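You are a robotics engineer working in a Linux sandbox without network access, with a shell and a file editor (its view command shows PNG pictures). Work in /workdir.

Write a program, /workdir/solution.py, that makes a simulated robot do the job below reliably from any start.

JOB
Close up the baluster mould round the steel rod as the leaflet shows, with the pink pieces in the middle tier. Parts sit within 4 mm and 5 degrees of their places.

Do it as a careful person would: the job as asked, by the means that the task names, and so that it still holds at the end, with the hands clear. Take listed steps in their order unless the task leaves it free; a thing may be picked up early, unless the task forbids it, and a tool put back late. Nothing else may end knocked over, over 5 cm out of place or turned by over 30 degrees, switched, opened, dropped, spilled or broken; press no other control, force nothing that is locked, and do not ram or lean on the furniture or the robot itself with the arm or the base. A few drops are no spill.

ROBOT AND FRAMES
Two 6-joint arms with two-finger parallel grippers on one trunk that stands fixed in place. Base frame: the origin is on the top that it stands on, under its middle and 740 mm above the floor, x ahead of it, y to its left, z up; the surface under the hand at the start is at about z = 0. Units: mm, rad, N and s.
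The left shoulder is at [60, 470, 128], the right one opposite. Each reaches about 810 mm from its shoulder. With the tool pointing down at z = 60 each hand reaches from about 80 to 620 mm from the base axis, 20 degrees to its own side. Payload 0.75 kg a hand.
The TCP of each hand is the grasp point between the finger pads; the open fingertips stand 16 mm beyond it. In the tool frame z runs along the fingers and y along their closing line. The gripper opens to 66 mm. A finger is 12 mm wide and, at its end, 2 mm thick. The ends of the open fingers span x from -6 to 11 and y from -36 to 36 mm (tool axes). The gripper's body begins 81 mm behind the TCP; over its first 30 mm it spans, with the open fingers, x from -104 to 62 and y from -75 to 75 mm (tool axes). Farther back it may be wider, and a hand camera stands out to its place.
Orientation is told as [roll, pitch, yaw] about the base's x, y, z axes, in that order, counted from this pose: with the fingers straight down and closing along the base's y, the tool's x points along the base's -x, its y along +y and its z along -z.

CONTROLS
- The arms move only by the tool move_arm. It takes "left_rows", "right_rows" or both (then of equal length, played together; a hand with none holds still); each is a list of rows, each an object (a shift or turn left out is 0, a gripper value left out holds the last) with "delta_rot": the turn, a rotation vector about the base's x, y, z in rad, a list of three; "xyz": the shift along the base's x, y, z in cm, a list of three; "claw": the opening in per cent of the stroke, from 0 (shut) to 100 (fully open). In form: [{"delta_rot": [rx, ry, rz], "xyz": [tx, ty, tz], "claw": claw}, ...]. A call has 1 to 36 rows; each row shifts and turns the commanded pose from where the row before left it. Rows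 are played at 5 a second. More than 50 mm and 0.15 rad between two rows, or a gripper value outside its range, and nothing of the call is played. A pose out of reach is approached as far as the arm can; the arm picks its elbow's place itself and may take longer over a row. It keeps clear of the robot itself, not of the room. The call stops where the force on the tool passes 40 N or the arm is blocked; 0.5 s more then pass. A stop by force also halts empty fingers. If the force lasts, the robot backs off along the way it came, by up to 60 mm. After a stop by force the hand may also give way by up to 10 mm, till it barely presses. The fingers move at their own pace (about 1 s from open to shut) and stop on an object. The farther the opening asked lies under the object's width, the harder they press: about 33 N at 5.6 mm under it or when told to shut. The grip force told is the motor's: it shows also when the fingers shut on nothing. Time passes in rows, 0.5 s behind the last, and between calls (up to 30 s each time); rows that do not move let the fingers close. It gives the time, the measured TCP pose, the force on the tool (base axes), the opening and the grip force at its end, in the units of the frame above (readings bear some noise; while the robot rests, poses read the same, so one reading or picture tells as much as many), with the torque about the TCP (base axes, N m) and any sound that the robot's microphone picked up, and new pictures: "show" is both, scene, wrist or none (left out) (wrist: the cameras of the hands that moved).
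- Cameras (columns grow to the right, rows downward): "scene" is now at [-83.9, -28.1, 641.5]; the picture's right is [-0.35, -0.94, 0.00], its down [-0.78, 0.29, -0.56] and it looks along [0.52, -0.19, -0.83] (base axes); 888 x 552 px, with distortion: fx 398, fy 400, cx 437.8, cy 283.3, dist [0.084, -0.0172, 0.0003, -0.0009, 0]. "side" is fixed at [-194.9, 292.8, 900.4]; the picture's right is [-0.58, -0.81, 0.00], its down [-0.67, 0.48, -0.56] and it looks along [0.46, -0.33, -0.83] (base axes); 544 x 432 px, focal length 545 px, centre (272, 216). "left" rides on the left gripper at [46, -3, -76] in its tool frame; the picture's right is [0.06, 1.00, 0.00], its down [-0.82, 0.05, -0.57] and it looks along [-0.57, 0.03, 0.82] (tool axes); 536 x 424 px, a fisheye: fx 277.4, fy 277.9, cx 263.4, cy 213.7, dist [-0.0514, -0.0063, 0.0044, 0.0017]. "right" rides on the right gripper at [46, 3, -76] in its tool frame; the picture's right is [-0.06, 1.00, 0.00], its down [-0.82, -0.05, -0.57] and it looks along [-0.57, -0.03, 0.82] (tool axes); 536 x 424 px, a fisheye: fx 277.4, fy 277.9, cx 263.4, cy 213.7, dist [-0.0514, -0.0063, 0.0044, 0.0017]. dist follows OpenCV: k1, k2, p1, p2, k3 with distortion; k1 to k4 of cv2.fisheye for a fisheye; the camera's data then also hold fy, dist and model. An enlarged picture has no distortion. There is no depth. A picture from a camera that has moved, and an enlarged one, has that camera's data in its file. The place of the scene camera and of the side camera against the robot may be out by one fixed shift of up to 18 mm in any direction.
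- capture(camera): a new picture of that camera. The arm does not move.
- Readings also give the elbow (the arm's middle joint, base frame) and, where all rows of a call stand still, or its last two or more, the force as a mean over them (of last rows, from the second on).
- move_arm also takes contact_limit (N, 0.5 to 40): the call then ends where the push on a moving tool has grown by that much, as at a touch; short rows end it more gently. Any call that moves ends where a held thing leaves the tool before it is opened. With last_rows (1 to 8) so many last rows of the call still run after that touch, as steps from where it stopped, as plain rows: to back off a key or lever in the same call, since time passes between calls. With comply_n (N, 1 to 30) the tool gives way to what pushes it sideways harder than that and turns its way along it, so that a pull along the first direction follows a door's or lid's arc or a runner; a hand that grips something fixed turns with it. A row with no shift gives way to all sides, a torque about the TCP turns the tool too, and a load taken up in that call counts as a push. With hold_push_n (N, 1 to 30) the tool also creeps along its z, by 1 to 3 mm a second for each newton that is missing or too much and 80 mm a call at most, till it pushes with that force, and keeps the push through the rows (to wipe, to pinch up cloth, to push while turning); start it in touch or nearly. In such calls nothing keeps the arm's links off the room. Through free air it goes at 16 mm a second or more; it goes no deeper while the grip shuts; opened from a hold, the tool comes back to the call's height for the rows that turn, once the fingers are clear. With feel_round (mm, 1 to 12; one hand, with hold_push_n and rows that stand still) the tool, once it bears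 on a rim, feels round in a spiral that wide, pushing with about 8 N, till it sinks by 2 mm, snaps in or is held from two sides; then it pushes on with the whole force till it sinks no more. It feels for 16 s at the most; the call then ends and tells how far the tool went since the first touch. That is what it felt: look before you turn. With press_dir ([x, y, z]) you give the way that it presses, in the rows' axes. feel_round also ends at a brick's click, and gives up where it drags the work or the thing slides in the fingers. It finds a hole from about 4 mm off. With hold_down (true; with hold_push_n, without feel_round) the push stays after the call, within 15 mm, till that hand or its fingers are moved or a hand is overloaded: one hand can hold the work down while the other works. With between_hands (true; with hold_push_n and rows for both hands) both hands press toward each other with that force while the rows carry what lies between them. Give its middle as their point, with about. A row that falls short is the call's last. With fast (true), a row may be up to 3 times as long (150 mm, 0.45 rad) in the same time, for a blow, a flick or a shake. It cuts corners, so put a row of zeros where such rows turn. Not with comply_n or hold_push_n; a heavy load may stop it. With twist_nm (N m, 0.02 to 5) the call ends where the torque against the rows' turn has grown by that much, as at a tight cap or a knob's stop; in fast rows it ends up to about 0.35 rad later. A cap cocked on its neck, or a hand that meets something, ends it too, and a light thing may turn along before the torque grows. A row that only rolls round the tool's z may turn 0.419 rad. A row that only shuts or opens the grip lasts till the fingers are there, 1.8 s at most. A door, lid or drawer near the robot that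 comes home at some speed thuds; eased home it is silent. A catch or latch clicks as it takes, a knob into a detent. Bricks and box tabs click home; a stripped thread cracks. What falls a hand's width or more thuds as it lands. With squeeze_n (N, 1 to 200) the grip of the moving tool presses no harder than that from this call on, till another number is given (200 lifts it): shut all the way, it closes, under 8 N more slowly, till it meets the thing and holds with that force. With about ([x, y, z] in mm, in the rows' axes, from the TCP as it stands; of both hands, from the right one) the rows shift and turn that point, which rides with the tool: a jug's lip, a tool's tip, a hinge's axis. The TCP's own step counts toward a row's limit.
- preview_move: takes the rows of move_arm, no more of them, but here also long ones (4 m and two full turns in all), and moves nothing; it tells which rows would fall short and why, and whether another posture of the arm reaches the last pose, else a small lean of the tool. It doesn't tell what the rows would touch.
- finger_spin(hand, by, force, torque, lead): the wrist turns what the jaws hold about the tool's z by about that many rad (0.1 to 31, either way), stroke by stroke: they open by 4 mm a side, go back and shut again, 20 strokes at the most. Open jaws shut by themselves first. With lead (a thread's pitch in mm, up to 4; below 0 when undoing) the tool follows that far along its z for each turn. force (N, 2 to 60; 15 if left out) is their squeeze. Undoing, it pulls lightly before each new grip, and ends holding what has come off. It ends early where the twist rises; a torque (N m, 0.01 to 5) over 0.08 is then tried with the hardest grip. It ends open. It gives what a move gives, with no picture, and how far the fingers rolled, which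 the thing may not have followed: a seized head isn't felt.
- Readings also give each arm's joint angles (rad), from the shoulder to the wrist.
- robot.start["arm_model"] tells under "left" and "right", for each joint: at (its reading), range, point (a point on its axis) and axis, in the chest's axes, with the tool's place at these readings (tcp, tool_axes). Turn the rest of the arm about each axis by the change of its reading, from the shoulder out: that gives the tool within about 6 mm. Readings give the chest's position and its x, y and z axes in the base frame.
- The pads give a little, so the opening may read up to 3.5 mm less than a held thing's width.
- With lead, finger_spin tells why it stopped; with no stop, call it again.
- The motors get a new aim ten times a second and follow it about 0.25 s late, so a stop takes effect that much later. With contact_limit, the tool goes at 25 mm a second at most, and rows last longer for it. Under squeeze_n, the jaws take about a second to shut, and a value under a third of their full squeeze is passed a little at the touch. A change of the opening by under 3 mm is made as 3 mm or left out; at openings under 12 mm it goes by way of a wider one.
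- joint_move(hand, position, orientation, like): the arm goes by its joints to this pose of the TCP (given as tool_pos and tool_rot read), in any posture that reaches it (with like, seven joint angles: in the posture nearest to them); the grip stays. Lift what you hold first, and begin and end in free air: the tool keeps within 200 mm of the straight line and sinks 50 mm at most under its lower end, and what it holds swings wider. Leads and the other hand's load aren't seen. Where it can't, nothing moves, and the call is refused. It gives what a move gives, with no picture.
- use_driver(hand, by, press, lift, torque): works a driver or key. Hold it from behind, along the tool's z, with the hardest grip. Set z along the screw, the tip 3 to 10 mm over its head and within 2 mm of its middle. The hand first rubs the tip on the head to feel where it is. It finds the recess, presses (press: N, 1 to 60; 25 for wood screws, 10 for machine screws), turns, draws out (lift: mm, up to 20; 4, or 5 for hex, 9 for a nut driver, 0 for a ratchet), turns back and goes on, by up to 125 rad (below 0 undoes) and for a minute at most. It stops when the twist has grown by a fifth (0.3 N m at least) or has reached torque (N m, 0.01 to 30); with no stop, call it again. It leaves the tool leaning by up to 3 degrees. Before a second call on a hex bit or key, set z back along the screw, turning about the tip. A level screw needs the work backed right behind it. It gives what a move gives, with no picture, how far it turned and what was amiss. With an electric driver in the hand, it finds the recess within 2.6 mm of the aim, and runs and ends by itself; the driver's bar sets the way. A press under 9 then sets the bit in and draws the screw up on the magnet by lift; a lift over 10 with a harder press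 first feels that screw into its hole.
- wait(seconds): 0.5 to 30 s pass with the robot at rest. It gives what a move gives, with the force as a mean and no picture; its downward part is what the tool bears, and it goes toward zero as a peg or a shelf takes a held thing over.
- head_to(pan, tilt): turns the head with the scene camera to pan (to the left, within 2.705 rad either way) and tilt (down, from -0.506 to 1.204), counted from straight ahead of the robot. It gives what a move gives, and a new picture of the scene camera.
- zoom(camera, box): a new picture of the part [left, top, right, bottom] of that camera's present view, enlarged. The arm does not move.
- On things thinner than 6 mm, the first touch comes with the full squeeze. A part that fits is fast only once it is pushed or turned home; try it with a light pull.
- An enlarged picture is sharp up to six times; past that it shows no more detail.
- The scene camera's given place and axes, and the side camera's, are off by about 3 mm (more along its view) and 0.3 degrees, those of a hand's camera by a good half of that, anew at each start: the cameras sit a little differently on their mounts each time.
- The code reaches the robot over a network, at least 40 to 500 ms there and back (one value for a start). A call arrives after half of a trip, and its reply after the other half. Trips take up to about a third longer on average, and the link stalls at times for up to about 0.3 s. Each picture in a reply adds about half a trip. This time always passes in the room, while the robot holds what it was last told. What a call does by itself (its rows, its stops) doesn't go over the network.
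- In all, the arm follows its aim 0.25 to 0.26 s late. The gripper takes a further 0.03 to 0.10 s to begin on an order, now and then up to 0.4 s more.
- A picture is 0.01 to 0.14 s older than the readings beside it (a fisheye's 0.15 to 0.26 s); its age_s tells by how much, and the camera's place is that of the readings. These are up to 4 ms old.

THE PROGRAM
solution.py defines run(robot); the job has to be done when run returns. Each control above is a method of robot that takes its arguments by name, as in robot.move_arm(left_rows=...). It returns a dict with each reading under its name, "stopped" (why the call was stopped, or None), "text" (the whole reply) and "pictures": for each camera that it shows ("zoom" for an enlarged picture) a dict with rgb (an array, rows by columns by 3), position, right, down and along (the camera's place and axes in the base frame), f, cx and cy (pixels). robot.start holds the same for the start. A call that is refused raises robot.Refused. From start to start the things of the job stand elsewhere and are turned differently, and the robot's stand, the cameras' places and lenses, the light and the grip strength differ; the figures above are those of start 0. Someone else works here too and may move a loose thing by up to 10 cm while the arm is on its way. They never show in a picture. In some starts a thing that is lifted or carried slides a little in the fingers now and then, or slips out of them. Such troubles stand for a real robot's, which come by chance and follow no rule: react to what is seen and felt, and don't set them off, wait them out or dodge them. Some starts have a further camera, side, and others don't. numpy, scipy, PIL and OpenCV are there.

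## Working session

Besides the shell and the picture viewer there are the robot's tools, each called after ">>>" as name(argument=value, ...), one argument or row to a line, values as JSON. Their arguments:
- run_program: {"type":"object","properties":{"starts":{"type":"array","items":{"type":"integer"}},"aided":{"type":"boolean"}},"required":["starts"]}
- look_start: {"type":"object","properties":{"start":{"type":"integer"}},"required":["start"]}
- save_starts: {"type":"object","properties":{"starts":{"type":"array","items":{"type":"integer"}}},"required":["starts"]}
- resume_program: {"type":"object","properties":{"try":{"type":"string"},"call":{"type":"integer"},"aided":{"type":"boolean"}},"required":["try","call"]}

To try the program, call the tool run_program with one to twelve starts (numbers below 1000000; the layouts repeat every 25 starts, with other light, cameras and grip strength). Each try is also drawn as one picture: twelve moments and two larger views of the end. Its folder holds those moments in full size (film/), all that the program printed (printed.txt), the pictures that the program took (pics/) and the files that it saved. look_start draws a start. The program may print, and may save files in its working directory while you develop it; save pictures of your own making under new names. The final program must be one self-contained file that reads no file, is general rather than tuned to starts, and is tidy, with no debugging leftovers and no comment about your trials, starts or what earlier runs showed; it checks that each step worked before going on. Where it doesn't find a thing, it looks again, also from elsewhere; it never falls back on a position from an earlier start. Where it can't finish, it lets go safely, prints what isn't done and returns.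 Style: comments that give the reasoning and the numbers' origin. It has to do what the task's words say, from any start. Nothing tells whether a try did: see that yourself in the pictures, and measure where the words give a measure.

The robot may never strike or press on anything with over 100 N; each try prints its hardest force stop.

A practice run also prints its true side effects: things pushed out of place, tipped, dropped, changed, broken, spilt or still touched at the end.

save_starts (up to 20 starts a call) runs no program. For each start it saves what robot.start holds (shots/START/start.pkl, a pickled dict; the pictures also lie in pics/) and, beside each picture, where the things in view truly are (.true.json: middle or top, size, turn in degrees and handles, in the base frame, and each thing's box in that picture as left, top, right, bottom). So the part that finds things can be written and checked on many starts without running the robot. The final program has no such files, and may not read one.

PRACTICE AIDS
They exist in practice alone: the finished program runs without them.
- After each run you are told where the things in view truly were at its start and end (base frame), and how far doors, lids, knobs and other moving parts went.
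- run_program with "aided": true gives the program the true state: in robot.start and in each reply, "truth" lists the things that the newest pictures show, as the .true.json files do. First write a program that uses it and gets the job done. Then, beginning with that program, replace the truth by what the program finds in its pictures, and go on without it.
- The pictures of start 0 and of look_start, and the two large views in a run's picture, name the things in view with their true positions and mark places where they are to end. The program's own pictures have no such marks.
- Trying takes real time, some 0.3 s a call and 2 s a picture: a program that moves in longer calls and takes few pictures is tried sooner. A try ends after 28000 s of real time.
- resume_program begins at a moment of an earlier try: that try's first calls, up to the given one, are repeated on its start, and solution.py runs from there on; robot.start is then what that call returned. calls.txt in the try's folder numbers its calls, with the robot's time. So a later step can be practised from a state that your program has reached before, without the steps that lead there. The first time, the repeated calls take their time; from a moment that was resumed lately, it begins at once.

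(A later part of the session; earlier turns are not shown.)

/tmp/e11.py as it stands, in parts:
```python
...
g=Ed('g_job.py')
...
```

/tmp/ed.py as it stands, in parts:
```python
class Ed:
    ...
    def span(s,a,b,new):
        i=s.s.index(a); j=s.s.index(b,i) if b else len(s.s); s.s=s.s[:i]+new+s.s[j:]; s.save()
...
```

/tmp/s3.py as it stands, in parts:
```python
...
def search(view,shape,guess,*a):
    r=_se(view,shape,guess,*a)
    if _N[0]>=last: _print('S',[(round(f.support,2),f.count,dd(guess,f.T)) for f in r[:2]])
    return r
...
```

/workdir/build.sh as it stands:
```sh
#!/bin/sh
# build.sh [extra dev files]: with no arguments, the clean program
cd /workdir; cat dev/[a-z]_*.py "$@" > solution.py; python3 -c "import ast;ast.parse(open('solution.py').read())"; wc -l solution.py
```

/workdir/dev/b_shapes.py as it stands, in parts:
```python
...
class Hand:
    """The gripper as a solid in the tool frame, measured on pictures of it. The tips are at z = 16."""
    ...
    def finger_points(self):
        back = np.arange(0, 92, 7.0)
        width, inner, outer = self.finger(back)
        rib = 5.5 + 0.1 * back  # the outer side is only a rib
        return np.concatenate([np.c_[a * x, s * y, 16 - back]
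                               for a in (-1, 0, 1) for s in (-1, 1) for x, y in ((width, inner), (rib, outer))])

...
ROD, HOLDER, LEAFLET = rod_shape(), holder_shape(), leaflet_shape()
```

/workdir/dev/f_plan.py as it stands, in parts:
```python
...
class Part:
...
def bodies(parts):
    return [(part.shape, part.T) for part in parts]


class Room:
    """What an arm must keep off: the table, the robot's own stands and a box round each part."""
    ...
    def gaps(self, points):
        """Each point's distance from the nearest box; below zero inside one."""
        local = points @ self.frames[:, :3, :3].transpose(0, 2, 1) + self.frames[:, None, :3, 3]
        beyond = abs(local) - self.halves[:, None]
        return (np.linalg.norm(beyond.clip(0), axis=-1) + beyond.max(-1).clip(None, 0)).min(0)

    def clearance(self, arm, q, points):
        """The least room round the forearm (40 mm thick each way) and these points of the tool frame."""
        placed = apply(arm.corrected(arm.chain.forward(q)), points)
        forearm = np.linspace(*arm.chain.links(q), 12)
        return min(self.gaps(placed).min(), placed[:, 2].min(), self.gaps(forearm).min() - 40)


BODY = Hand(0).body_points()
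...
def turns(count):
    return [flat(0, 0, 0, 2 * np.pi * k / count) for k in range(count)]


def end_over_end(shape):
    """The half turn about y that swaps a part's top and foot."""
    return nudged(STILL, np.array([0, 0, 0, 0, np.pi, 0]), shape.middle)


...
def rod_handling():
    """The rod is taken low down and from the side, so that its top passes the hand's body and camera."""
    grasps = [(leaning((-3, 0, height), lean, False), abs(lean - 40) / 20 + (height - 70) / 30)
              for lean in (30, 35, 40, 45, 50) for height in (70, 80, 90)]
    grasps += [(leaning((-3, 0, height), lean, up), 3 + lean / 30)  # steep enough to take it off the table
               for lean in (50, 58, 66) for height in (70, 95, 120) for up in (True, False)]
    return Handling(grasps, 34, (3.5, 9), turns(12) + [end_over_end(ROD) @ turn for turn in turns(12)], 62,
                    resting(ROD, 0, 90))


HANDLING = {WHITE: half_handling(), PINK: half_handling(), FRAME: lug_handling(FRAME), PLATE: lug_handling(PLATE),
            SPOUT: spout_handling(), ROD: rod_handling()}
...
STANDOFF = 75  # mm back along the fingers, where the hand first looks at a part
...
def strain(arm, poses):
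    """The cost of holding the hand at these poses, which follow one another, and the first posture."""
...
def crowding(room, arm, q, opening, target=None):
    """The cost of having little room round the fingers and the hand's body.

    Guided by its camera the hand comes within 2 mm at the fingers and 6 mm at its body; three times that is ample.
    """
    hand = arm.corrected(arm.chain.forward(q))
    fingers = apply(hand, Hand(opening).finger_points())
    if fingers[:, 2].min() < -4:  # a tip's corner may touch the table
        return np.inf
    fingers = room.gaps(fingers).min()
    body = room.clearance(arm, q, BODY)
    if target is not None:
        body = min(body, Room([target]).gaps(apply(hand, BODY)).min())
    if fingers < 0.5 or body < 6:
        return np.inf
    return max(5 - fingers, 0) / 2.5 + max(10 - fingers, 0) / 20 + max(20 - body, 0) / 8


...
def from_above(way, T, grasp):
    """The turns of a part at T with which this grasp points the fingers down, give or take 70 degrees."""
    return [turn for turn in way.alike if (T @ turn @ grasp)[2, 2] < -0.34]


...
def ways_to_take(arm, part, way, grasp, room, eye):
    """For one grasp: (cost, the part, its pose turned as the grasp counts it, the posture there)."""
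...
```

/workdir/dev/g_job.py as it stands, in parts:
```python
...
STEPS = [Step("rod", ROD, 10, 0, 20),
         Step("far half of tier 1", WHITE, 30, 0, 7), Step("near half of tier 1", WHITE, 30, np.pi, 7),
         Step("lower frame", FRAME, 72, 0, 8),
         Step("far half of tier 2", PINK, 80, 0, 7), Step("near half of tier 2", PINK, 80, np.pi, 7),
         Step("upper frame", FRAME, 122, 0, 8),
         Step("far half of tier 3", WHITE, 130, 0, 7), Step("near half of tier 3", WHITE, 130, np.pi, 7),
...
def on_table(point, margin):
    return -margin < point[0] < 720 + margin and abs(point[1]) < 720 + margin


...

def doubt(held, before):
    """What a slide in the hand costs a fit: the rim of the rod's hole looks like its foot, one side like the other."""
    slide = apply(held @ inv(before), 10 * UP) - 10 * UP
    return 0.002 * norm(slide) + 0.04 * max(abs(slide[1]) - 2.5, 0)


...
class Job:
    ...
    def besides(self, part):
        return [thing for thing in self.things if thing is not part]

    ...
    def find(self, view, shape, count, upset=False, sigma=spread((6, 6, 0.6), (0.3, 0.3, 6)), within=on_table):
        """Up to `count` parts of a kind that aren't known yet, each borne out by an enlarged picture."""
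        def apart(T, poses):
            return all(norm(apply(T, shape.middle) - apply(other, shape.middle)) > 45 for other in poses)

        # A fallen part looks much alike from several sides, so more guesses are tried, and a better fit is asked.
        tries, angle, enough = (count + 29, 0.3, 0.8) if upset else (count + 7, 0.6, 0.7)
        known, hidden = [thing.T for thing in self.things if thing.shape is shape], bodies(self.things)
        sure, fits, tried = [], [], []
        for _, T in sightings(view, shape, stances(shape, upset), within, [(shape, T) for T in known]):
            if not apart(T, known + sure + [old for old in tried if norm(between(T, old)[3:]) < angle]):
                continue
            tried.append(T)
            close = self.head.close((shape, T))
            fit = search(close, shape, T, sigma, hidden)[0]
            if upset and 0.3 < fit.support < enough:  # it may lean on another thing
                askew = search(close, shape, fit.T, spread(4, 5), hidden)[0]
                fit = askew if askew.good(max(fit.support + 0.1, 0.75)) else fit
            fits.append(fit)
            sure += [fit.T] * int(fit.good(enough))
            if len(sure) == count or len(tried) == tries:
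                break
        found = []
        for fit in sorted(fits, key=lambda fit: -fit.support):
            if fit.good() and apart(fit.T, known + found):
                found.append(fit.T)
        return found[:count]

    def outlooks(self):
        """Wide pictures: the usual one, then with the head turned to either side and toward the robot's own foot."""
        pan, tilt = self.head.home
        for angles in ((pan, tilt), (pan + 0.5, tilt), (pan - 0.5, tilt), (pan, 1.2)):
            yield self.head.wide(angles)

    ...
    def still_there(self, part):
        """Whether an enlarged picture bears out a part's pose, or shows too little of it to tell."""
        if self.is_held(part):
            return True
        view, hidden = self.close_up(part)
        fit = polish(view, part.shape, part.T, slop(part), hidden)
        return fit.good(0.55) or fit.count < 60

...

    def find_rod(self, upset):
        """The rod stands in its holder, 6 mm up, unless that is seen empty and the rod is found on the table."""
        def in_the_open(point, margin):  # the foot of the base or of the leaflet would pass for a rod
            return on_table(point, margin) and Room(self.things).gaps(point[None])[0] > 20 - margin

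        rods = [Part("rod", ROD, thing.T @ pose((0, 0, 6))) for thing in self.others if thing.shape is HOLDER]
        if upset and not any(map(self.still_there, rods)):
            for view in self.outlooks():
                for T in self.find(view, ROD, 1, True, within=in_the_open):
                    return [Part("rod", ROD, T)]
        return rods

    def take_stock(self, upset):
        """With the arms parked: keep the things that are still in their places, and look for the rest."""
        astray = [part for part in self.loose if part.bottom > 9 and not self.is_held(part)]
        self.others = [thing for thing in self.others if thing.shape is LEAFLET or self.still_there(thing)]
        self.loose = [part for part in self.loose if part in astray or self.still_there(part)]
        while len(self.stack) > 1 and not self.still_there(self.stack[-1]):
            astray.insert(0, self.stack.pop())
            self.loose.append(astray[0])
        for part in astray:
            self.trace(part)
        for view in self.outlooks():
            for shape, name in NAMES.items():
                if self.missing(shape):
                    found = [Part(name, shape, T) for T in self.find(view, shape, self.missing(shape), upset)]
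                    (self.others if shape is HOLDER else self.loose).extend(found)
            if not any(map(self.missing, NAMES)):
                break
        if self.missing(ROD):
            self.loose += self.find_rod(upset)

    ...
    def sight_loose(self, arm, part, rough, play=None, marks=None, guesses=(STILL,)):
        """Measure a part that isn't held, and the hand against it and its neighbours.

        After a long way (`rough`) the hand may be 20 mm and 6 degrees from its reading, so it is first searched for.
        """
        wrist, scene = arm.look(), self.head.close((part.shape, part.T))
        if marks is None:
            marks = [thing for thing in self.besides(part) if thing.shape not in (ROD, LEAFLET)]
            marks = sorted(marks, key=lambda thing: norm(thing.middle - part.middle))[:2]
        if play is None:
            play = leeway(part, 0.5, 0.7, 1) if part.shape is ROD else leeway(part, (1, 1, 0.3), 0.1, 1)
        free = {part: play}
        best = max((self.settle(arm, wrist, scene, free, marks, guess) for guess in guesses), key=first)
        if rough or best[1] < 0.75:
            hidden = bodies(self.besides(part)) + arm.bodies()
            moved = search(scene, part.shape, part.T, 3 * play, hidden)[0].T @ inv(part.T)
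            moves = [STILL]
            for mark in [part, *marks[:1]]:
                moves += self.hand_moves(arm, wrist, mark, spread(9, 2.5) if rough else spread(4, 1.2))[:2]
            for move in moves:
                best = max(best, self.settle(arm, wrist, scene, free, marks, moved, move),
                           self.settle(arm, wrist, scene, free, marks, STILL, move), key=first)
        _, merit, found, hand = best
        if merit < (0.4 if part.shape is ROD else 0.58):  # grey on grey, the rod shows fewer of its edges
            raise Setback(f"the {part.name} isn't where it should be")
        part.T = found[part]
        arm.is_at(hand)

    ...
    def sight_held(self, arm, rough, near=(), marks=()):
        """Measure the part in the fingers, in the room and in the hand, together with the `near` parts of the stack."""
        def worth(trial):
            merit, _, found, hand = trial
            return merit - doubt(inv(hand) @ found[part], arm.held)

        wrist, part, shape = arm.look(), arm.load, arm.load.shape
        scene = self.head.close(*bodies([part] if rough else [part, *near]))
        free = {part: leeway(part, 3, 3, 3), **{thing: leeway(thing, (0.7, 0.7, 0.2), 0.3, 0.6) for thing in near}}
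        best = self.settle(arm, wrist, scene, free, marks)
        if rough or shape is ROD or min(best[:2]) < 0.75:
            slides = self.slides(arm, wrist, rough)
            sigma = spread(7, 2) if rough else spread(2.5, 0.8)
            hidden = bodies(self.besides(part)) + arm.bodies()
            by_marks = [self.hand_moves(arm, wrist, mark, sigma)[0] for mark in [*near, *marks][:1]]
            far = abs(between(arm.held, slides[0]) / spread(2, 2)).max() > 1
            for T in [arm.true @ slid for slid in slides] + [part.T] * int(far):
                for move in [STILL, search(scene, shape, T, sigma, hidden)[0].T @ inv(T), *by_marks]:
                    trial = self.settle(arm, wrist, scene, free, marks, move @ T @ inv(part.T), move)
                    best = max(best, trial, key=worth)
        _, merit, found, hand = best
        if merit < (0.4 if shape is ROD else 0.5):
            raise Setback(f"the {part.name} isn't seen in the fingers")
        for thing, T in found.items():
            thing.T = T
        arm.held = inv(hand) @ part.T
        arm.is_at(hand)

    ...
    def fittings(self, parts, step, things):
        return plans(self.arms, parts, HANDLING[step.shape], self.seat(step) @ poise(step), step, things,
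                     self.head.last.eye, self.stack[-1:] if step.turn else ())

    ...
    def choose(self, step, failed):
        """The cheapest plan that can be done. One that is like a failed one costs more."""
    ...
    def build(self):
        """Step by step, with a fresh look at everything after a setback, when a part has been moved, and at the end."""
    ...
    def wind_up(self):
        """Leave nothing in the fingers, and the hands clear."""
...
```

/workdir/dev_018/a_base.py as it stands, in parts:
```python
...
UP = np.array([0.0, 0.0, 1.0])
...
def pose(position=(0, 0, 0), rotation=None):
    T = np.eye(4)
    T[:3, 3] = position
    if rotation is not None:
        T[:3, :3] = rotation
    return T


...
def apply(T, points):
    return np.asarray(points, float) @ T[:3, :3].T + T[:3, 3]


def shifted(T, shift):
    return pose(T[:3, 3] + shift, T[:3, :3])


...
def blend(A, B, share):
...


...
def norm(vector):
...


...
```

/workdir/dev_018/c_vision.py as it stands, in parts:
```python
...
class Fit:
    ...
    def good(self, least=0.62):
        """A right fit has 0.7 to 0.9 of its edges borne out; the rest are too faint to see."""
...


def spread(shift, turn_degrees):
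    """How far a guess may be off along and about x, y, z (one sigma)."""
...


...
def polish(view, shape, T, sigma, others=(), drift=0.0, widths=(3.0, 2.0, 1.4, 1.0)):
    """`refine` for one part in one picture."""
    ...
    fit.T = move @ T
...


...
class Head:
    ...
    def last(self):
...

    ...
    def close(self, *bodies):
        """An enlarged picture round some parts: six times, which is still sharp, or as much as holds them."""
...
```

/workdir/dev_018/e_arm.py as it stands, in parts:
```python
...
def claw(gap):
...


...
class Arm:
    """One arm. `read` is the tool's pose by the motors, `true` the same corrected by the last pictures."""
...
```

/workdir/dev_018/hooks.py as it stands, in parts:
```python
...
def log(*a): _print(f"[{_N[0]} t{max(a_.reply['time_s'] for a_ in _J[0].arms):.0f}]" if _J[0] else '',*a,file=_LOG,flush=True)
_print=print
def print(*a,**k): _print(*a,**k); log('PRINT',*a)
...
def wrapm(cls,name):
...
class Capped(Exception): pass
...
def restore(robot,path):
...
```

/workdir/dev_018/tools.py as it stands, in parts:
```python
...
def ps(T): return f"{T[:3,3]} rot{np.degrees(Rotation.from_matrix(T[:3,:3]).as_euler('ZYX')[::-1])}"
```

```bash
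cd /workdir; python3 - <<'E'
import glob,re,numpy as np
for f in sorted(glob.glob('runs/01[3-9]_*/log.txt')+glob.glob('runs/020_*/log.txt')):
    name=None; last=None; out=[]
    for l in open(f):
        m=re.search(r'(PICK|SHIFT.*\]) ([a-z ]+) (left|right)',l)
        if m: name=m.group(2); last=np.zeros(6)
        m=re.search(r' in\[([^\]]*)\]',l)
        if m and last is not None:
            v=np.array(m.group(1).split(),float); d=v-last; last=v
            if np.linalg.norm(d[:3])>6 or abs(d[3:]).max()>7: out.append(f"{l.split()[0][1:]} {name} {np.round(d).astype(int).tolist()}")
        if 'PRINT setback' in l: out.append(l.split()[0][1:]+' '+l.split('setback:')[1].strip()[:34])
    if out: print(f.split('/')[1],'; '.join(out)[:420])
E
cat > /tmp/s5.py <<'E'
exec(open('/workdir/dev/tools.py').read()); exec(open('/workdir/dev/replay.txt').read())
job,plan=state('020_start59',155)
Arm.can_follow=lambda s,p:True
rod=[p for p in job.loose if p.shape is ROD][0]; _print(ps(rod.T),rod.middle)
for n in (12,24):
    HANDLING[ROD]=HANDLING[ROD]._replace(alike=turns(n) + [end_over_end(ROD) @ turn for turn in turns(n)])
    t=time.time(); P=job.fittings([rod],STEPS[0],job.things); _print(n,len(P),sorted(round(p.cost,1) for p in P)[:5],time.time()-t)
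    way=HANDLING[ROD]; room=Room(job.besides(rod))
    for arm in job.arms: _print(arm.side,[ (round(g[2,3]),round(np.degrees(np.arccos(-g[2,2]))),g[2,0]>0,round(min(t[0] for t in T),1)) for g,c in way.grasps for T in [list(ways_to_take(arm,rod,way,g,room,job.head.last.eye))] if T and min(t[0] for t in T)<99])
E
python3 /tmp/s5.py
```

```text
014_start0 343 it left the fingers
014_start7 257 it doesn't lie in its seat; 398 it doesn't lie in its seat
016_start1 45 it left the fingers; 190 the rod isn't where it should be; 329 no arm can take the rod; 343 no arm can take the rod; 356 no arm can take the rod; 369 no arm can take the rod; 382 no arm can take the rod; 395 no arm can take the rod
016_start2 95 it left the fingers; 222 it left the fingers; 329 it left the fingers; 341 no arm can take the near half of t; 350 no arm can take the near half of t; 359 no arm can take the near half of t; 368 no arm can take the near half of t; 377 no arm can take the near half of t; 386 no arm can take the near half of t; 395 no arm can take the near half of t
016_start4 51 rod [-1, 0, -7, 0, 2, 1]; 138 it left the fingers; 169 the white half isn't where it shou; 291 it left the fingers; 367 no arm can take the near half of t; 377 no arm can take the near half of t; 386 no arm can take the near half of t; 395 no arm can take the near half of t; 404 no arm can take the near half of t; 413 no arm can take the near half of t; 422 no arm can take the near half of t; 431 no arm can take t
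016_start6 45 it left the fingers; 111 no arm can take the rod; 125 no arm can take the rod; 138 no arm can take the rod; 151 no arm can take the rod; 164 no arm can take the rod; 177 no arm can take the rod; 190 no arm can take the rod
017_start2 101 rod [-1, 3, -14, -3, 0, 0]; 107 the rod isn't seen in the fingers; 134 rod [3, 0, -2, 0, 8, 0]; 146 rod [-2, 0, -7, 0, 7, 0]; 147 stopped in row 10 (left hand): the; 167 stopped in row 10 (left hand): the; 184 stopped in row 8 (left hand): the ; 202 stopped in row 7 (left hand): the ; 219 stopped in row 6 (left hand): the ; 236 stopped in row 6 (left hand): the ; 253 stopped in row 6 (left hand): the 
017_start3 79 rod [-2, 0, 8, -1, -1, 0]
017_start4 48 rod [0, 1, -6, 0, 2, 1]; 84 rod [0, 0, -12, 0, 0, 1]; 91 rod [1, 0, 13, 0, 0, 0]; 100 rod [0, 0, -10, 0, 0, 0]; 120 rod [0, 0, -7, -1, 4, 0]; 153 rod [6, 0, -17, 0, -3, -1]; 174 stopped in row 3 (left hand): the ; 280 rod [0, 0, 7, 1, 0, 0]; 311 rod [0, 0, 10, 1, 0, 0]
018_start1 48 it left the fingers; 95 rod [5, 1, -5, 0, 2, 0]; 306 the pink half isn't where it shoul; 528 it left the fingers; 587 it left the fingers
018_start3 45 practice failure; 61 practice failure; 78 rod [17, 0, 11, 1, 3, 0]; 105 stopped in row 5 (left hand): the ; 129 stopped in row 3 (left hand): the ; 146 the left arm fell short of its goa; 163 the left arm fell short of its goa; 186 stopped in row 6 (left hand): the ; 211 stopped in row 4 (left hand): the 
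018_start5 177 it left the fingers; 247 practice failure; 260 practice failure; 346 it left the fingers; 557 it left the fingers
018_start6 45 it left the fingers; 90 rod [3, -7, -2, 0, 1, 0]; 90 the rod isn't seen in the fingers; 106 rod [-4, 0, 5, 0, -2, 2]; 143 rod [-2, 8, 0, 0, 1, -1]; 336 the pink half isn't where it shoul; 447 it left the fingers; 582 it left the fingers
019_start33 214 the pink half isn't where it shoul
019_start34 171 frame [1, 1, 11, 0, 2, 0]
019_start35 45 rod [-1, 1, -7, 0, 4, -1]; 86 the white half isn't where it shou
019_start36 46 rod [9, -1, 0, 0, 5, 0]
019_start53 321 it left the fingers
020_start30 45 rod [6, 2, 3, -1, 2, 0]; 48 rod [-7, 0, -4, 0, -2, 0]; 292 the frame isn't where it should be
020_start31 257 it left the fingers; 401 white half [0, 0, 6, -1, 0, 1]
020_start32 42 rod [2, 0, 9, 0, -2, 0]; 45 rod [-2, 0, -11, 0, 2, 0]; 89 the white half isn't where it shou
020_start50 44 rod [0, -2, 6, 0, -3, 0]; 47 rod [-2, 0, -7, 0, 3, 0]
020_start59 46 the rod isn't seen in the fingers; 64 something holds the left arm back; 80 rod [1, 1, 7, -1, 1, 0]; 83 rod [10, 1, 4, -6, 10, -1]; 137 it left the fingers; 155 no arm can take the rod; 168 no arm can take the rod; 181 no arm can take the rod; 194 no arm can take the rod; 207 no arm can take the rod
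[539.7 -16.6   4. ] r[-179.9   90.  -101.9] [559.4  76.3   4. ]
12 0 [] 0.20701360702514648
left []
right []
24 0 [] 0.44248390197753906
left []
right []
```

```bash
cd /workdir; cat > /tmp/s5.py <<'E'
exec(open('/workdir/dev/tools.py').read()); exec(open('/workdir/dev/replay.txt').read())
job,plan=state('020_start59',155)
rod=[p for p in job.loose if p.shape is ROD][0]
way=HANDLING[ROD]._replace(alike=turns(24) + [end_over_end(ROD) @ turn for turn in turns(24)]); room=Room(job.besides(rod))
rows=[]
for arm in job.arms:
  for g,c in way.grasps:
    for turn in from_above(way,rod.T,g):
        hand=rod.T@turn@g
        cost,ps_=strain(arm,[hand@pose((0,0,-STANDOFF)),hand,shifted(hand,UP*way.lift)])
        if cost<np.inf:
            fi=apply(hand,Hand(way.gap).finger_points())
            near=min(job.besides(rod),key=lambda t:Room([t]).gaps(apply(hand,BODY)).min()).name
            rows.append((arm.side,round(g[2,3]),round(np.degrees(np.arccos(-g[2,2]))),int(g[2,0]>0),np.round(hand[:3,2],1).tolist(),round(cost,1),round(fi[:,2].min(),1),round(room.gaps(fi).min()),round(room.clearance(arm,ps_[1],BODY)),near))
_print(len(rows))
for r in sorted([r for r in rows if r[6]>-5],key=lambda r:-r[8])[:10]: _print(r)
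_print()
for r in sorted([r for r in rows if r[8]>6],key=lambda r:-r[6])[:6]: _print(r)
E
python3 /tmp/s5.py; grep -n -A12 "def leaflet_shape" dev/b_shapes.py
```

```text
167

('left', 77, 66, 1, [0.1, -0.4, -0.9], np.float64(0.3), np.float64(-6.0), -2, 11, 'leaflet')
('left', 102, 66, 1, [0.1, -0.4, -0.9], 0, np.float64(-6.0), 22, 15, 'rod holder')
('left', 102, 66, 0, [0.1, -0.4, -0.9], 0, np.float64(-6.0), 22, 7, 'rod holder')
('left', 127, 66, 1, [0.1, -0.4, -0.9], 0, np.float64(-6.0), 5, 15, 'rod holder')
('left', 127, 66, 0, [0.1, -0.4, -0.9], 0, np.float64(-6.0), 5, 17, 'rod holder')
('left', 78, 58, 1, [0.1, -0.6, -0.8], np.float64(0.2), np.float64(-6.7), -2, 7, 'rod holder')
170:def leaflet_shape(a=210, H=297):
171-    """An A3 sheet. Origin: the middle of its foot; it stands leaning back."""
172-    return Shape("paper", prism(oblong(a, 1), 0, H), lambda P: in_box(P, a, 1, 0, H), boxes=[((-a, -1, 0), (a, 80, H))])
173-
174-
175-class Hand:
176-    """The gripper as a solid in the tool frame, measured on pictures of it. The tips are at z = 16."""
177-
178-    middle, reach = np.array([0.0, 0.0, -100.0]), 150.0
179-    RAIL = ((-24, -75, -100), (24, 75, -74))
180-    WRIST = ((-30, -32, -230), (30, 32, -100))
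181-    CAMERA = ((24, -14, -94), (62, 14, -72))
182-    MOUNT = ((-110, -24, -137), (-55, 24, -86))
```

```bash
cd /workdir; cat dev/t3.py; cat > /tmp/e13.py <<'E'
exec(open('/workdir/dev/ed.txt').read())
f=Ed('f_plan.py')
f.rep('''    if fingers[:, 2].min() < -4:  # a tip's corner may touch the table
        return np.inf
''','''    dip = -fingers[:, 2].min()
    if dip > 6.5:  # a tip's corner may touch the table: the soft arm rides up on it
        return np.inf
''')
f.rep("return max(5 - fingers, 0) / 2.5 + max(10 - fingers, 0) / 20 + max(20 - body, 0) / 8","return max(5 - fingers, 0) / 2.5 + max(10 - fingers, 0) / 20 + max(20 - body, 0) / 8 + 2 * max(dip - 4, 0)")
f.rep("turns(12) + [end_over_end(ROD) @ turn for turn in turns(12)], 62,","turns(24) + [end_over_end(ROD) @ turn for turn in turns(24)], 62,")
E
python3 /tmp/e13.py;  awk 'length>120{print FILENAME": "FNR": "length}' dev/[a-z]_*.py
cat > /tmp/s5.py <<'E'
exec(open('/workdir/dev/tools.py').read()); exec(open('/workdir/dev/replay.txt').read())
Arm.can_follow=lambda s,p:True
for cp in (155,27):
    job,plan=state('020_start59',cp)
    t=time.time(); p=job.choose(STEPS[0],[]); _print(p.cost,p.arm.side,p.step is not None,ps(p.start@p.grasp),p.grasp[2,3],time.time()-t)
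E
python3 /tmp/s5.py
```

```text
# ---- practice: ways of letting the rod go
@wrapm(Fitting,'set_upright')
def _(old,self):
    arm,job,part=self.arm,self.job,self.part; out=[]
    def lean():
        arm.load=None; job.sight_loose(arm,part,False,leeway(part,1.3,2,1.2),self.marks[:3]); return part.T[:3,2]@arm.true[:3,1]*57.3,tilt_of(part.T)
    for i in range(15):
        old(self); t0=tilt_of(part.T); z=part.T[2,3]-10; arm.relax(); arm.load=None; m=i%3; w=arm.opening
        if m==1:
            arm.send([{'claw':0},{},{}],arm.command,squeeze_n=2); o=arm.opening; arm.grip(w+20); arm.send([{}],arm.command,squeeze_n=200)
        elif m==2:
            arm.grip(w+3.5); o=arm.opening; arm.send([{}]*5,arm.command); arm.grip(w+20)
        else: arm.grip(w+20); o=0
        a,t=lean(); s=f'm{m} z{z:.1f} o{o} {t0:.1f}->{t:.1f}({a:.1f})'
        if t>1.0:
            arm.grip(9.5); o=arm.opening; arm.send([{}]*4,arm.command); arm.grip(w+20); a,t=lean(); s+=f' cage{o} {t:.1f}({a:.1f})'
        out.append(s); log('REL',s)
        arm.grip(0); arm.load,arm.held,arm.width=part,inv(arm.true)@part.T,arm.opening; self.look()
    old(self); del STEPS[1:]
11.881127877917056 left True [563.  107.8  15.2] r[-163.7  -23.2 -108.6] 126.5077862892128 2.964034080505371
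1.7372284936034292 left True [537.9 187.1  85.9] r[179.9  50.1  88. ] 80.28460175498464 3.5396175384521484
```

```bash
cd /workdir; grep -l restore dev/*.py runs/*/solution.py | head; grep -h "=restore\|= restore" runs/0*/solution.py | grep -v "def " | sort | uniq -c | head -5; sed -n 25,29p runs/020_start59/calls.txt; sed -n 154,156p runs/020_start59/calls.txt; cat dev/t2.py
```

```text
dev/hooks.py
runs/010_start1/solution.py
runs/010_start10/solution.py
runs/010_start4/solution.py
runs/010_start8/solution.py
runs/011_start1/solution.py
runs/011_start10/solution.py
runs/011_start4/solution.py
runs/011_start8/solution.py
runs/012_start0/solution.py
25 30.8 s zoom
26 31.0 s zoom
27 31.2 s zoom
28 33.8 s preview_move
29 41.3 s move_arm
154 190.7 s capture
155 193.0 s zoom
156 195.5 s zoom


# ---- practice: open the fingers in mid-carry, to exercise the recovery
_D={'todo':None,'now':None}
@wrapm(Fitting,'carry_out')
def _(old,self):
    if _D['todo'] is None: _D['todo']=dict(DROPS[which(self.job.head.robot)])
    _D['now']=_D['todo'].pop(STEPS.index(self.step),None); old(self)
@wrapm(Arm,'send')
def _(old,self,rows,command,**o):
    f=_D['now']
    if f is not None and self.load and len(rows)>3:
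        if f>1: _D['now']=f-1
        else:
            _D['now']=None; k=int(f*max(len(rows)-5,0)); rows=[dict(r) for r in rows]+[{}]*min(5,36-len(rows)); rows[k]['claw']=min(100,claw(self.opening+14)); rows[min(k+4,len(rows)-1)]['claw']=0
            print('DROP',self.load.name,'at',np.round(self.read[:3,3]+10*np.sum([r.get('xyz',[0,0,0]) for r in rows[:k+1]],0)))
    return old(self,rows,command,**o)
DROPS={1:{0:.35,9:.4,10:.4},6:{0:.15,7:.6,10:.7},3:{8:.5,9:.7,10:.2},5:{3:.6,5:.4,9:.2}}
FAILS={3:{0:2},5:{4:2,10:-1}}
@wrapm(Fitting,'hover')
def _(old,self):
    f=FAILS.get(which(self.job.head.robot),{}); k=STEPS.index(self.step)
    if f.get(k,0)>0: f[k]-=1; raise Setback('practice failure')
    if f.get(k,0)<0:
        def no(plan): raise Setback('practice')
        self.job.put_away=no; self.job.travel(self.arm,self.arm.joints(shifted(self.arm.true,np.array([-40,-160,0])))); raise self.job.head.robot.Refused('practice refusal')
    old(self)
```

```bash
cd /workdir; cat > dev/t4.py <<'E'


# ---- practice: go on from a checkpoint of an earlier try
def _run(robot):
    cp = 27 if robot.start['time_s'] < 100 else 155
    job, _ = restore(robot, f'/workdir/runs/020_start59/cp{cp:04d}.gz')
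    job.mishaps = (Setback, robot.Refused)
    del STEPS[1:]
    job.build(); job.wind_up()
E
./build.sh dev/hooks.py dev/t4.py
```

```text
2075 solution.py
```

>>> resume_program(
  try="020_start59",
  call=27,
)

```text
start 59: the program ran to its end; ended at 140 s after 74 calls; force stops 0; side effects: none; picture: runs/021_start59/film.png
truly, at the start (base frame, mm): steel rod middle [548.0, 170.0, 101.0], turned -77.0 degrees; white mould piece middle [140.0, 17.0, 25.0], turned -122.0 degrees; white mould piece middle [427.0, 197.0, 25.0], turned 89.0 degrees; blue frame middle [129.0, -151.0, 8.0], turned 18.0 degrees; pink mould piece middle [109.0, 208.0, 25.0], turned -82.0 degrees; pink mould piece middle [454.0, -3.0, 25.0], turned 118.0 degrees; blue frame middle [264.0, -339.0, 8.0], turned -156.0 degrees; white mould piece middle [255.0, 111.0, 25.0], turned -89.0 degrees; white mould piece middle [302.0, 237.0, 25.0], turned 100.0 degrees; green top plate middle [458.0, -303.0, 10.0], turned -90.0 degrees; pouring spout middle [526.0, -564.0, 19.0], turned 113.0 degrees; leaflet middle [658.0, -173.0, 133.0], turned -92.0 degrees; rod holder middle [548.0, 170.0, 18.0], turned -77.0 degrees
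truly, at the end (base frame, mm): steel rod middle [320.0, -100.0, 105.0], turned -109.0 degrees; white mould piece middle [140.0, 17.0, 25.0], turned -122.0 degrees; white mould piece middle [427.0, 197.0, 25.0], turned 89.0 degrees; blue frame middle [129.0, -151.0, 8.0], turned 18.0 degrees; pink mould piece middle [109.0, 208.0, 25.0], turned -82.0 degrees; pink mould piece middle [454.0, -3.0, 25.0], turned 118.0 degrees; blue frame middle [264.0, -339.0, 8.0], turned -156.0 degrees; white mould piece middle [255.0, 111.0, 25.0], turned -89.0 degrees; white mould piece middle [302.0, 237.0, 25.0], turned 100.0 degrees; green top plate middle [458.0, -303.0, 10.0], turned -90.0 degrees; pouring spout middle [526.0, -564.0, 19.0], turned 113.0 degrees
left 0 calls 101 real 223 cpu 39
```

>>> resume_program(
  try="020_start59",
  call=155,
)

```text
start 59: the program ran to its end; ended at 275 s after 146 calls; force stops 0; side effects: baluster holder tipped; picture: runs/022_start59/film.png
truly, at the start (base frame, mm): steel rod middle [548.0, 170.0, 101.0], turned -77.0 degrees; white mould piece middle [140.0, 17.0, 25.0], turned -122.0 degrees; white mould piece middle [427.0, 197.0, 25.0], turned 89.0 degrees; blue frame middle [129.0, -151.0, 8.0], turned 18.0 degrees; pink mould piece middle [109.0, 208.0, 25.0], turned -82.0 degrees; pink mould piece middle [454.0, -3.0, 25.0], turned 118.0 degrees; blue frame middle [264.0, -339.0, 8.0], turned -156.0 degrees; white mould piece middle [255.0, 111.0, 25.0], turned -89.0 degrees; white mould piece middle [302.0, 237.0, 25.0], turned 100.0 degrees; green top plate middle [458.0, -303.0, 10.0], turned -90.0 degrees; pouring spout middle [526.0, -564.0, 19.0], turned 113.0 degrees; leaflet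 middle [658.0, -173.0, 133.0], turned -92.0 degrees; rod holder middle [548.0, 170.0, 18.0], turned -77.0 degrees
truly, at the end (base frame, mm): steel rod middle [393.0, 470.0, 4.0], turned 90.0 degrees; white mould piece middle [140.0, 17.0, 25.0], turned -122.0 degrees; white mould piece middle [427.0, 197.0, 25.0], turned 89.0 degrees; blue frame middle [129.0, -151.0, 8.0], turned 18.0 degrees; pink mould piece middle [109.0, 208.0, 25.0], turned -82.0 degrees; pink mould piece middle [454.0, -3.0, 25.0], turned 118.0 degrees; blue frame middle [264.0, -339.0, 8.0], turned -156.0 degrees; white mould piece middle [255.0, 111.0, 25.0], turned -89.0 degrees; white mould piece middle [302.0, 237.0, 25.0], turned 100.0 degrees; green top plate middle [458.0, -303.0, 10.0], turned -90.0 degrees; pouring spout middle [526.0, -564.0, 19.0], turned 113.0 degrees
setback: the rod isn't found
setback: no arm can take the rod
setback: no arm can take the rod
setback: no arm can take the rod
left 1 calls 301 real 201 cpu 48
```

```bash
cd /workdir; grep -v "cand " runs/021_start59/log.txt | cut -c1-200 | sed -n 9,20p; echo; grep -v "cand " runs/022_start59/log.txt | sed -E 's/STOCK leaflet[^|]*\| (rod holder[^|]*\|)?.*\| ([^|]*\| base).*/STOCK \1 \2/' | cut -c1-200 | head -40
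```

```text
[49 t56]   grip 7.0
[51 t60]   move 2 [1.7 0.4]
[53 t61]   see x7 2.7s m0.68 83/177 59/206 dh [0.1 0.9 0.9 1.4 0.6 0. ] in[ 0.6 -2.2 35.1  0.7 -0.7 -0.8]
[54 t66]   move 1 [0.4 0.1]
[56 t67]   see x5 2.1s m0.65 82/178 55/223 dh [-0.5 -0.3 -0.4  0.2  1.4  0. ] in[-0.3 -2.2 36.2  0.6 -1.3 -0.8]
[56 t67] PLACE rod
[57 t74]   travel left miss [-1.1  0.2  0.5] q [-0.91, 0.96, 0.58, -0.79, 1.31, 1.3]
[59 t75]   see x7 2.4s m0.87 87/171 89/227 94/111 dh [ 0.7 -0.1  1.5 -1.1 -0.9 -0.4] in[ 0.2 -3.  34.6  0.5  0.7 -1.2] OFF[ 2.5  1.  61.4][ 0.4 -1.9 -0.2]
[61 t81]   move 2 [1.  0.2]
[63 t82]   see x10 3.3s m0.87 86/171 86/224 94/200 dh [ 0.5 -0.4 -0.  -0.2  0.1  0.1] in[ 0.3 -3.  34.   0.5  0.8 -1.1] OFF[ 0.1  0.  26. ][0.  0.1 0.1]
[64 t90]   wrig 1.5 aim [ 0.  0. 18.] got [-0.5  1.3 14.3] [ 0.4  0.1 -0.1] F [-13.  14.  -7.]
[65 t94]   wrig 0.9 aim [ 0.3 -0.7 -2.5] got [-1.5 -2.1 -0.1] [-0.5  0.6  0. ] F [-6.  8. -2.]

[166 t187]   there? rod False 0.07/216
[167 t187]   there? rod holder False 0.17/180
[178 t187]   there? rod False 0.09/237
[190 t187] STOCK  spout [ 519.9 -557.5    0.4] -1 | base
[190 t187] PRINT setback: the rod isn't found
[236 t187] STOCK  rod [ 691.1 -374.1    4.1] -60 TILT [-1. -0. -0.] | base
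[236 t187] PRINT setback: no arm can take the rod
[268 t187] STOCK  rod [ 691.1 -374.1    4.1] -60 TILT [-1. -0. -0.] | base
[268 t187] PRINT setback: no arm can take the rod
[301 t187] STOCK  rod [ 691.1 -374.1    4.1] -60 TILT [-1. -0. -0.] | base
[301 t187] PRINT setback: no arm can take the rod
[301 t187] PRINT left 1 calls 301 real 201 cpu 48
```

View /workdir/runs/022_start59/film.png

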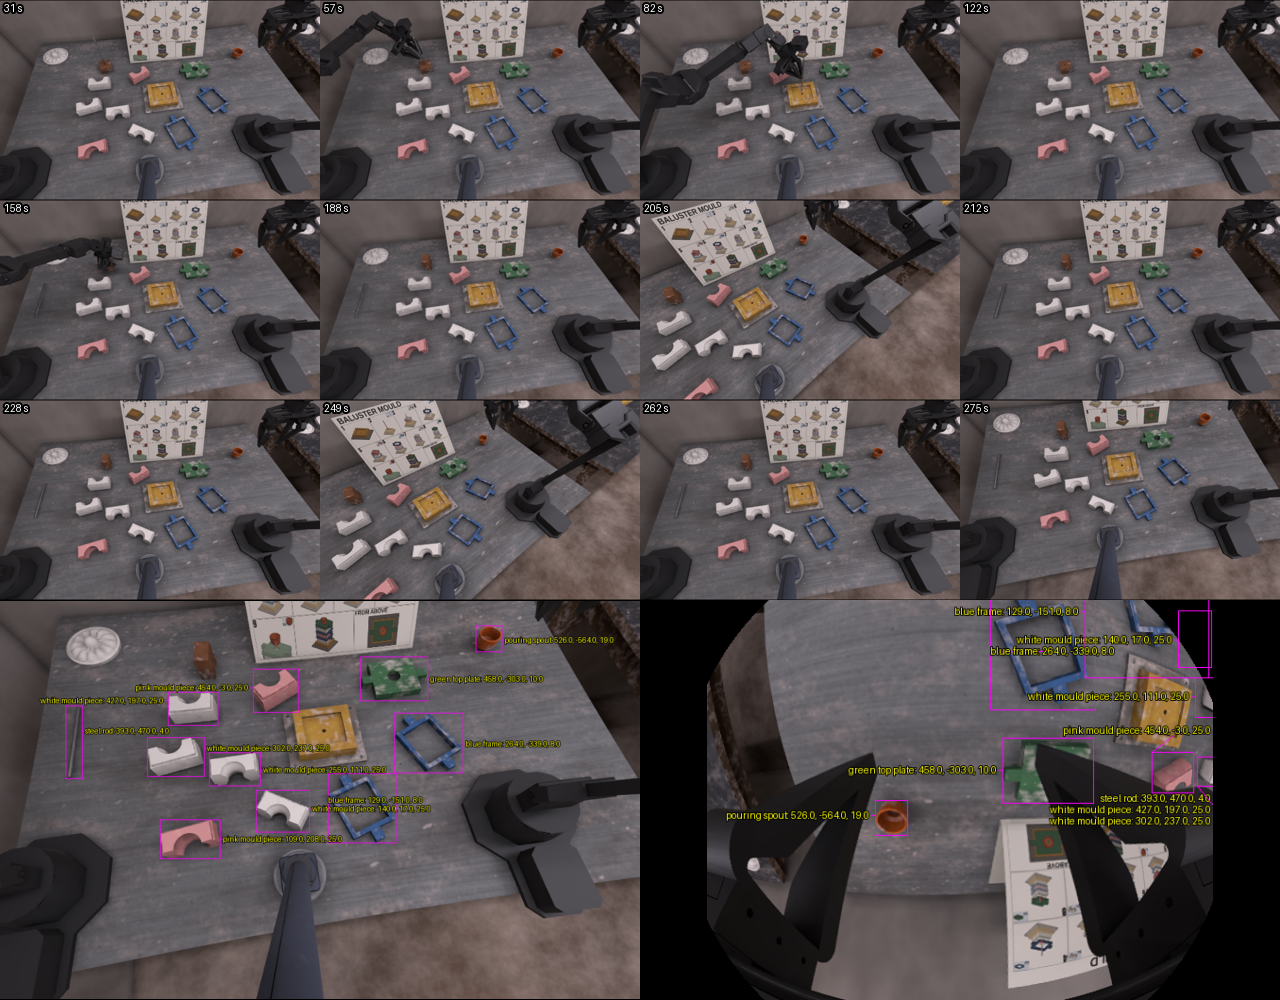

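```bash
cd /workdir; grep "cand " runs/022_start59/log.txt | cut -c1-150 | sed -n 1,200p | grep -E "steel" | awk '{print}' | head -48 | sed -E 's/ +/ /g' | cut -c1-125; sed -n 300,335p dev/c_vision.py; grep -n -A14 "def paint" dev/c_vision.py; grep -n '"steel"' dev/*.py | head
```

```text
[225 t187] cand steel [280.2 471.9 4. ] r[ 0. 90. 0.] -> 0.53/241 [284.7 475.5 3.7] r[-0.2 89.8 -0.5]
[225 t187] cand steel [284.7 475.5 3.7] r[-0.2 89.8 -0.5] -> 0.53/241 [285. 475.9 3.2] r[-11.9 89.6 -12.3]
[226 t187] cand steel [470.1 466.9 4. ] r[ 0. 90. 177.] -> 0.52/241 [474.9 474.5 4.4] r[179.9 89.8 -0.4]
[226 t187] cand steel [474.9 474.5 4.4] r[179.9 89.8 -0.4] -> 0.52/241 [475.3 474.7 4.1] r[173.2 89.6 -7.2]
[227 t187] cand steel [ 664.5 -370.2 4. ] r[ 0. 90. 75.] -> 0.67/124 [ 691.1 -374.1 4.1] r[-147.2 90. -59.8]
[227 t187] cand steel [ 691.1 -374.1 4.1] r[-147.2 90. -59.8] -> 0.76/130 [ 691.2 -374. 6.3] r[180. 89. -92.7]
[228 t187] cand steel [ 585. -177.7 4. ] r[ 0. 90. 24.] -> 0.27/110 [ 594.3 -173.3 4.1] r[161.2 90. 178.7]
[229 t187] cand steel [ 762.1 -168.4 4. ] r[ 0. 90. 162.] -> 0.34/110 [ 779.3 -145.2 3.8] r[ 10.9 89.8 -174.8]
[229 t187] cand steel [ 779.3 -145.2 3.8] r[ 10.9 89.8 -174.8] -> 0.48/116 [ 785.6 -146. 3.9] r[ 2.2 85.7 175.6]
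[230 t187] cand steel [ 700. -418.4 4. ] r[ 0. 90. 93.] -> 0.66/129 [ 690.6 -416.7 3.7] r[-4.3 89.9 83.8]
[230 t187] cand steel [ 690.6 -416.7 3.7] r[-4.3 89.9 83.8] -> 0.66/102 [ 692.8 -416.9 2.1] r[-3.4 89.2 86.1]
[231 t187] cand steel [788.7 -2. 4. ] r[ 0. 90. 153.] -> 0.19/180 [787.4 -6.2 3.9] r[-24.8 90. 127. ]
[232 t187] cand steel [ 575.7 -173. 4. ] r[ 0. 90. 3.] -> 0.33/91 [ 584.1 -155. 4. ] r[-31.2 89.9 -43.3]
[232 t187] cand steel [ 584.1 -155. 4. ] r[-31.2 89.9 -43.3] -> 0.33/96 [ 583.9 -155.4 4.6] r[177.9 89.5 165.9]
[233 t187] cand steel [308.3 -43.6 4. ] r[ 0. 90. 39.] -> 0.12/123 [306.2 -31. 4. ] r[-41.7 90. -13. ]
[234 t187] cand steel [ 644.8 -417.8 4. ] r[ 0. 90. 72.] -> 0.43/162 [ 694.8 -435.2 4.5] r[179.9 89.9 -90.5]
[234 t187] cand steel [ 694.8 -435.2 4.5] r[179.9 89.9 -90.5] -> 0.57/164 [ 689.5 -435.1 8.5] r[179. 88. -94.]
[235 t187] cand steel [ 620.9 -279.9 4. ] r[ 0. 90. 0.] -> 0.31/120 [ 621.2 -278.7 3.8] r[-0.2 89.9 2. ]
[235 t187] cand steel [ 621.2 -278.7 3.8] r[-0.2 89.9 2. ] -> 0.31/120 [ 621.5 -279.7 -2.3] r[-0.2 86. 2.8]
[236 t187] cand steel [565. -90.6 4. ] r[ 0. 90. 120.] -> 0.25/151 [ 568.1 -107.4 3.9] r[ -4.5 90. 114. ]
    level = apply(stances[0], shape.middle)[2]
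    cell = int(np.clip(0.7 * shape.reach, 24, 60))
    found = []
    for u in range(0, view.size[0], cell):
        for v in range(0, view.size[1], cell):
            centre = view.on_level([u + cell / 2, v + cell / 2], level)[0]
            if (mask[rim + v:rim + v + cell, rim + u:rim + u + cell] > 0.5).mean() < 0.08 or not within(centre, 100):
                continue
            for stance in stances:
                middle = apply(stance, shape.middle)
                T = shifted(stance, (centre - middle) * [1, 1, 0])
                pixels = np.round(view.project(apply(T, shape.filling))).astype(int)
                low, high = pixels.min(0) - 6, pixels.max(0) + 7
                slide = int(0.75 * cell)
                window = mask[max(rim + low[1] - slide, 0):rim + high[1] + slide,
                              max(rim + low[0] - slide, 0):rim + high[0] + slide]
                if window.shape != tuple(high - low + 2 * slide)[::-1]:
                    continue
                inside = silhouette(pixels - low, high - low)
                around = cv2.dilate(inside, np.ones((9, 9))) - inside
                weights = inside / inside.sum() - 0.8 * around / around.sum()  # a neighbour may fill a bit of the rim
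                score = cv2.matchTemplate(window, weights.astype(np.float32), cv2.TM_CCORR)
                _, best, _, at = cv2.minMaxLoc(score)
                middle = apply(T, shape.middle)
                there = view.on_level(view.project(middle) + at - slide, middle[2])[0]
                if best > 0.3 and within(there, 0):
                    found.append((best, shifted(T, there - middle)))
    return sorted(found, key=lambda f: -f[0])


class Head:
    """The scene camera. `frame` takes out the error of its told place, once the base has been seen."""

    def __init__(self, robot):
        self.robot, self.frame = robot, np.eye(4)
        self.picture = self.first = robot.start["pictures"]["scene"]
48:    def paint(self, colour):
49-        low, high = np.array(PAINTS[colour], float).T
50-        return cv2.inRange(self.hsv, low, high) > 0
51-
52-    def edge_gaps(self, colour):
53-        """For each of 8 directions, every pixel's distance from the nearest such edge that borders this paint."""
54-        if colour not in self.gaps:
55-            dx, dy = (cv2.Sobel(self.smooth, cv2.CV_32F, *d) for d in ((1, 0), (0, 1)))
56-            channel = (dx * dx + dy * dy).argmax(-1)[..., None]
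57-            dx, dy = (np.take_along_axis(d, channel, -1)[..., 0] for d in (dx, dy))
58-            edges = cv2.Canny(dx.astype(np.int16), dy.astype(np.int16), 12, 24, L2gradient=True) > 0
59-            painted = cv2.morphologyEx(self.paint(colour).astype(np.uint8), cv2.MORPH_OPEN, np.ones((2, 2)))
60-            edges &= cv2.dilate(painted, np.ones((9, 9))) > 0
61-            angle = np.arctan2(dy, dx)
62-            kinds = [edges & (abs(wrap(angle - k * np.pi / 8, np.pi)) < 0.35) for k in range(8)]
dev/b_shapes.py:163:    return Shape("steel", lines, solid, cones=[(r, ch, r, H - ch)], pitch=1)
dev/c_vision.py:12:    "steel": ((-60, 300), (0, 0.3), (0.55, 9)),
dev/c_vision.py:281:    if colour == "steel":  # as grey as the table, the rod shows only as a streak of gleam and shade, 4 pixels wide
```

```bash
cd /workdir; sed -n 335,375p dev/c_vision.py; grep -n -A6 "def which" dev/*.py dev/*.txt | head -12; cat > /tmp/e14.py <<'E'
exec(open('/workdir/dev/ed.txt').read())
g=Ed('g_job.py')
g.rep('''def doubt(held, before):''','''def needed(shape, support):
    """The support that bears a part out. Grey on grey, the rod may show only one of its two sides."""
    return 0.4 if shape is ROD else support


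def doubt(held, before):''')
g.rep("if fit.good() and apart(fit.T, known + found):","if fit.good(needed(shape, 0.62)) and apart(fit.T, known + found):")
g.rep("return fit.good(0.55) or fit.count < 60","return fit.good(needed(part.shape, 0.55)) or fit.count < 60")
g.rep("if merit < (0.4 if part.shape is ROD else 0.58):  # grey on grey, the rod shows fewer of its edges","if merit < needed(part.shape, 0.58):")
g.rep("if merit < (0.4 if shape is ROD else 0.5):","if merit < needed(shape, 0.5):")
g.span('    def find_rod(self','    def take_stock','''    def find_rod(self, upset):
        """The rod stands in its holder, 6 mm up, unless that is seen empty and the rod is found on the table."""
        def in_the_open(point, margin):  # the foot of the base or of the leaflet would pass for a rod
            return on_table(point, margin) and Room(self.things).gaps(point[None])[0] > 20 - margin

        def distinct(T):
            """How much better a rod fits here than a length further on: the table's edge and its grain run on."""
            places = [T @ pose(UP * z) for z in (0, -195, 195)]
            view = self.head.close((ROD, blend(T, places[1], 0.5)), (ROD, blend(T, places[2], 0.5)))
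            here, *beyond = (polish(view, ROD, at, spread(1, 0.7), bodies(self.things)).support for at in places)
            return here - max(beyond)

        rods = [Part("rod", ROD, thing.T @ pose((0, 0, 6))) for thing in self.others if thing.shape is HOLDER]
        if upset and not any(map(self.still_there, rods)):
            for view in self.outlooks():
                found = [(distinct(T), T) for T in self.find(view, ROD, 6, True, within=in_the_open)]
                worth, T = max(found, key=first, default=(0, None))
                if worth > 0.3:
                    return [Part("rod", ROD, T)]
        return rods

''')
E
python3 /tmp/e14.py;  awk 'length>120{print FILENAME": "FNR": "length}' dev/[a-z]_*.py; cat dev/sig.py | cut -c1-300
```

```text
        self.picture = self.first = robot.start["pictures"]["scene"]
        self.home = self.angles = tuple(robot.start["head pan, tilt"])
        self.grey = table_grey(self.picture["rgb"])

    @property
    def last(self):
        return View(self.picture, self.frame, self.grey)

    def wide(self, angles):
        """A new picture with the head at this pan and tilt."""
        if angles == self.angles:
            reply = self.robot.capture(camera="scene")
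        else:
            reply = self.robot.head_to(pan=float(angles[0]), tilt=float(angles[1]))
        self.picture, self.angles = reply["pictures"]["scene"], angles
        return self.last

    def settle(self, frame):
        """Take the present view, with this correction, as the usual one."""
        self.frame, self.first, self.home = frame, self.picture, self.angles

    def face(self, part):
        """Have a part in view, if possible with the head as it was when `frame` was measured."""
        view, angles = View(self.first, self.frame), self.home
        if view.shows(view.project(apply(part.T, part.shape.points))).mean() < 0.8:
            toward = part.middle - view.eye
            angles = (np.arctan2(toward[1], toward[0]), min(np.arctan2(-toward[2], radius_of(toward)), 1.2))
        if angles != self.angles:
            self.wide(angles)

    def close(self, *bodies):
        """An enlarged picture round some parts: six times, which is still sharp, or as much as holds them."""
        view = self.last
        pixels = view.project(np.concatenate([apply(T, shape.points) for shape, T in bodies]))
        low, high = pixels.min(0) - 14, pixels.max(0) + 14
        size = np.round(view.size * np.clip(((high - low) / view.size).max(), 1 / 6, 1))
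        corner = np.round(np.clip((low + high - size) / 2, 0, view.size - size))
        reply = self.robot.zoom(camera="scene", box=[int(v) for v in np.r_[corner, corner + size]])
        return View(reply["pictures"]["zoom"], self.frame, self.grey)


dev/sig.py:3:def which(robot): return min(_SIG,key=lambda n:norm(np.subtract(_SIG[n],robot.start["left_tool_pos"])))

_SIG={0: (325.5, 140.0, 236.2), 1: (282.1, 67.9, 270.7), 2: (333.7, 119.1, 235.2), 3: (339.2, 103.2, 235.1), 4: (432.0, 388.7, 236.2), 5: (344.1, 238.3, 236.9), 6: (342.4, 92.2, 234.5), 7: (337.7, 108.6, 236.4), 8: (320.9, 269.1, 285.9), 9: (326.0, 139.8, 236.2), 10: (326.9, 136.7, 235.7), 11: (359.
def which(robot): return min(_SIG,key=lambda n:norm(np.subtract(_SIG[n],robot.start["left_tool_pos"])))
```

```bash
cd /workdir; cat > dev/t5.py <<'E'


# ---- practice: open the fingers while the rod is carried, and stop once it stands in the base
_D={'f':None,'done':False}
@wrapm(Fitting,'carry_out')
def _(old,self):
    if not _D['done']:
        _D['done']=True; _D['f']=0.1+0.5*(int(self.job.head.robot.start['pictures']['scene']['rgb'].sum())%97)/97
    old(self); self.job.wind_up(); raise Capped()
@wrapm(Arm,'send')
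def _(old,self,rows,command,**o):
    f=_D['f']
    if f is not None and self.load and len(rows)>3:
        _D['f']=None; k=int(f*max(len(rows)-5,0)); rows=[dict(r) for r in rows]+[{}]*min(5,36-len(rows)); rows[k]['claw']=min(100,claw(self.opening+14)); rows[min(k+4,len(rows)-1)]['claw']=0
        print('DROP at',np.round(self.read[:3,3]+10*np.sum([r.get('xyz',[0,0,0]) for r in rows[:k+1]],0)))
    return old(self,rows,command,**o)
E
./build.sh dev/hooks.py dev/t5.py
```

```text
2096 solution.py
```

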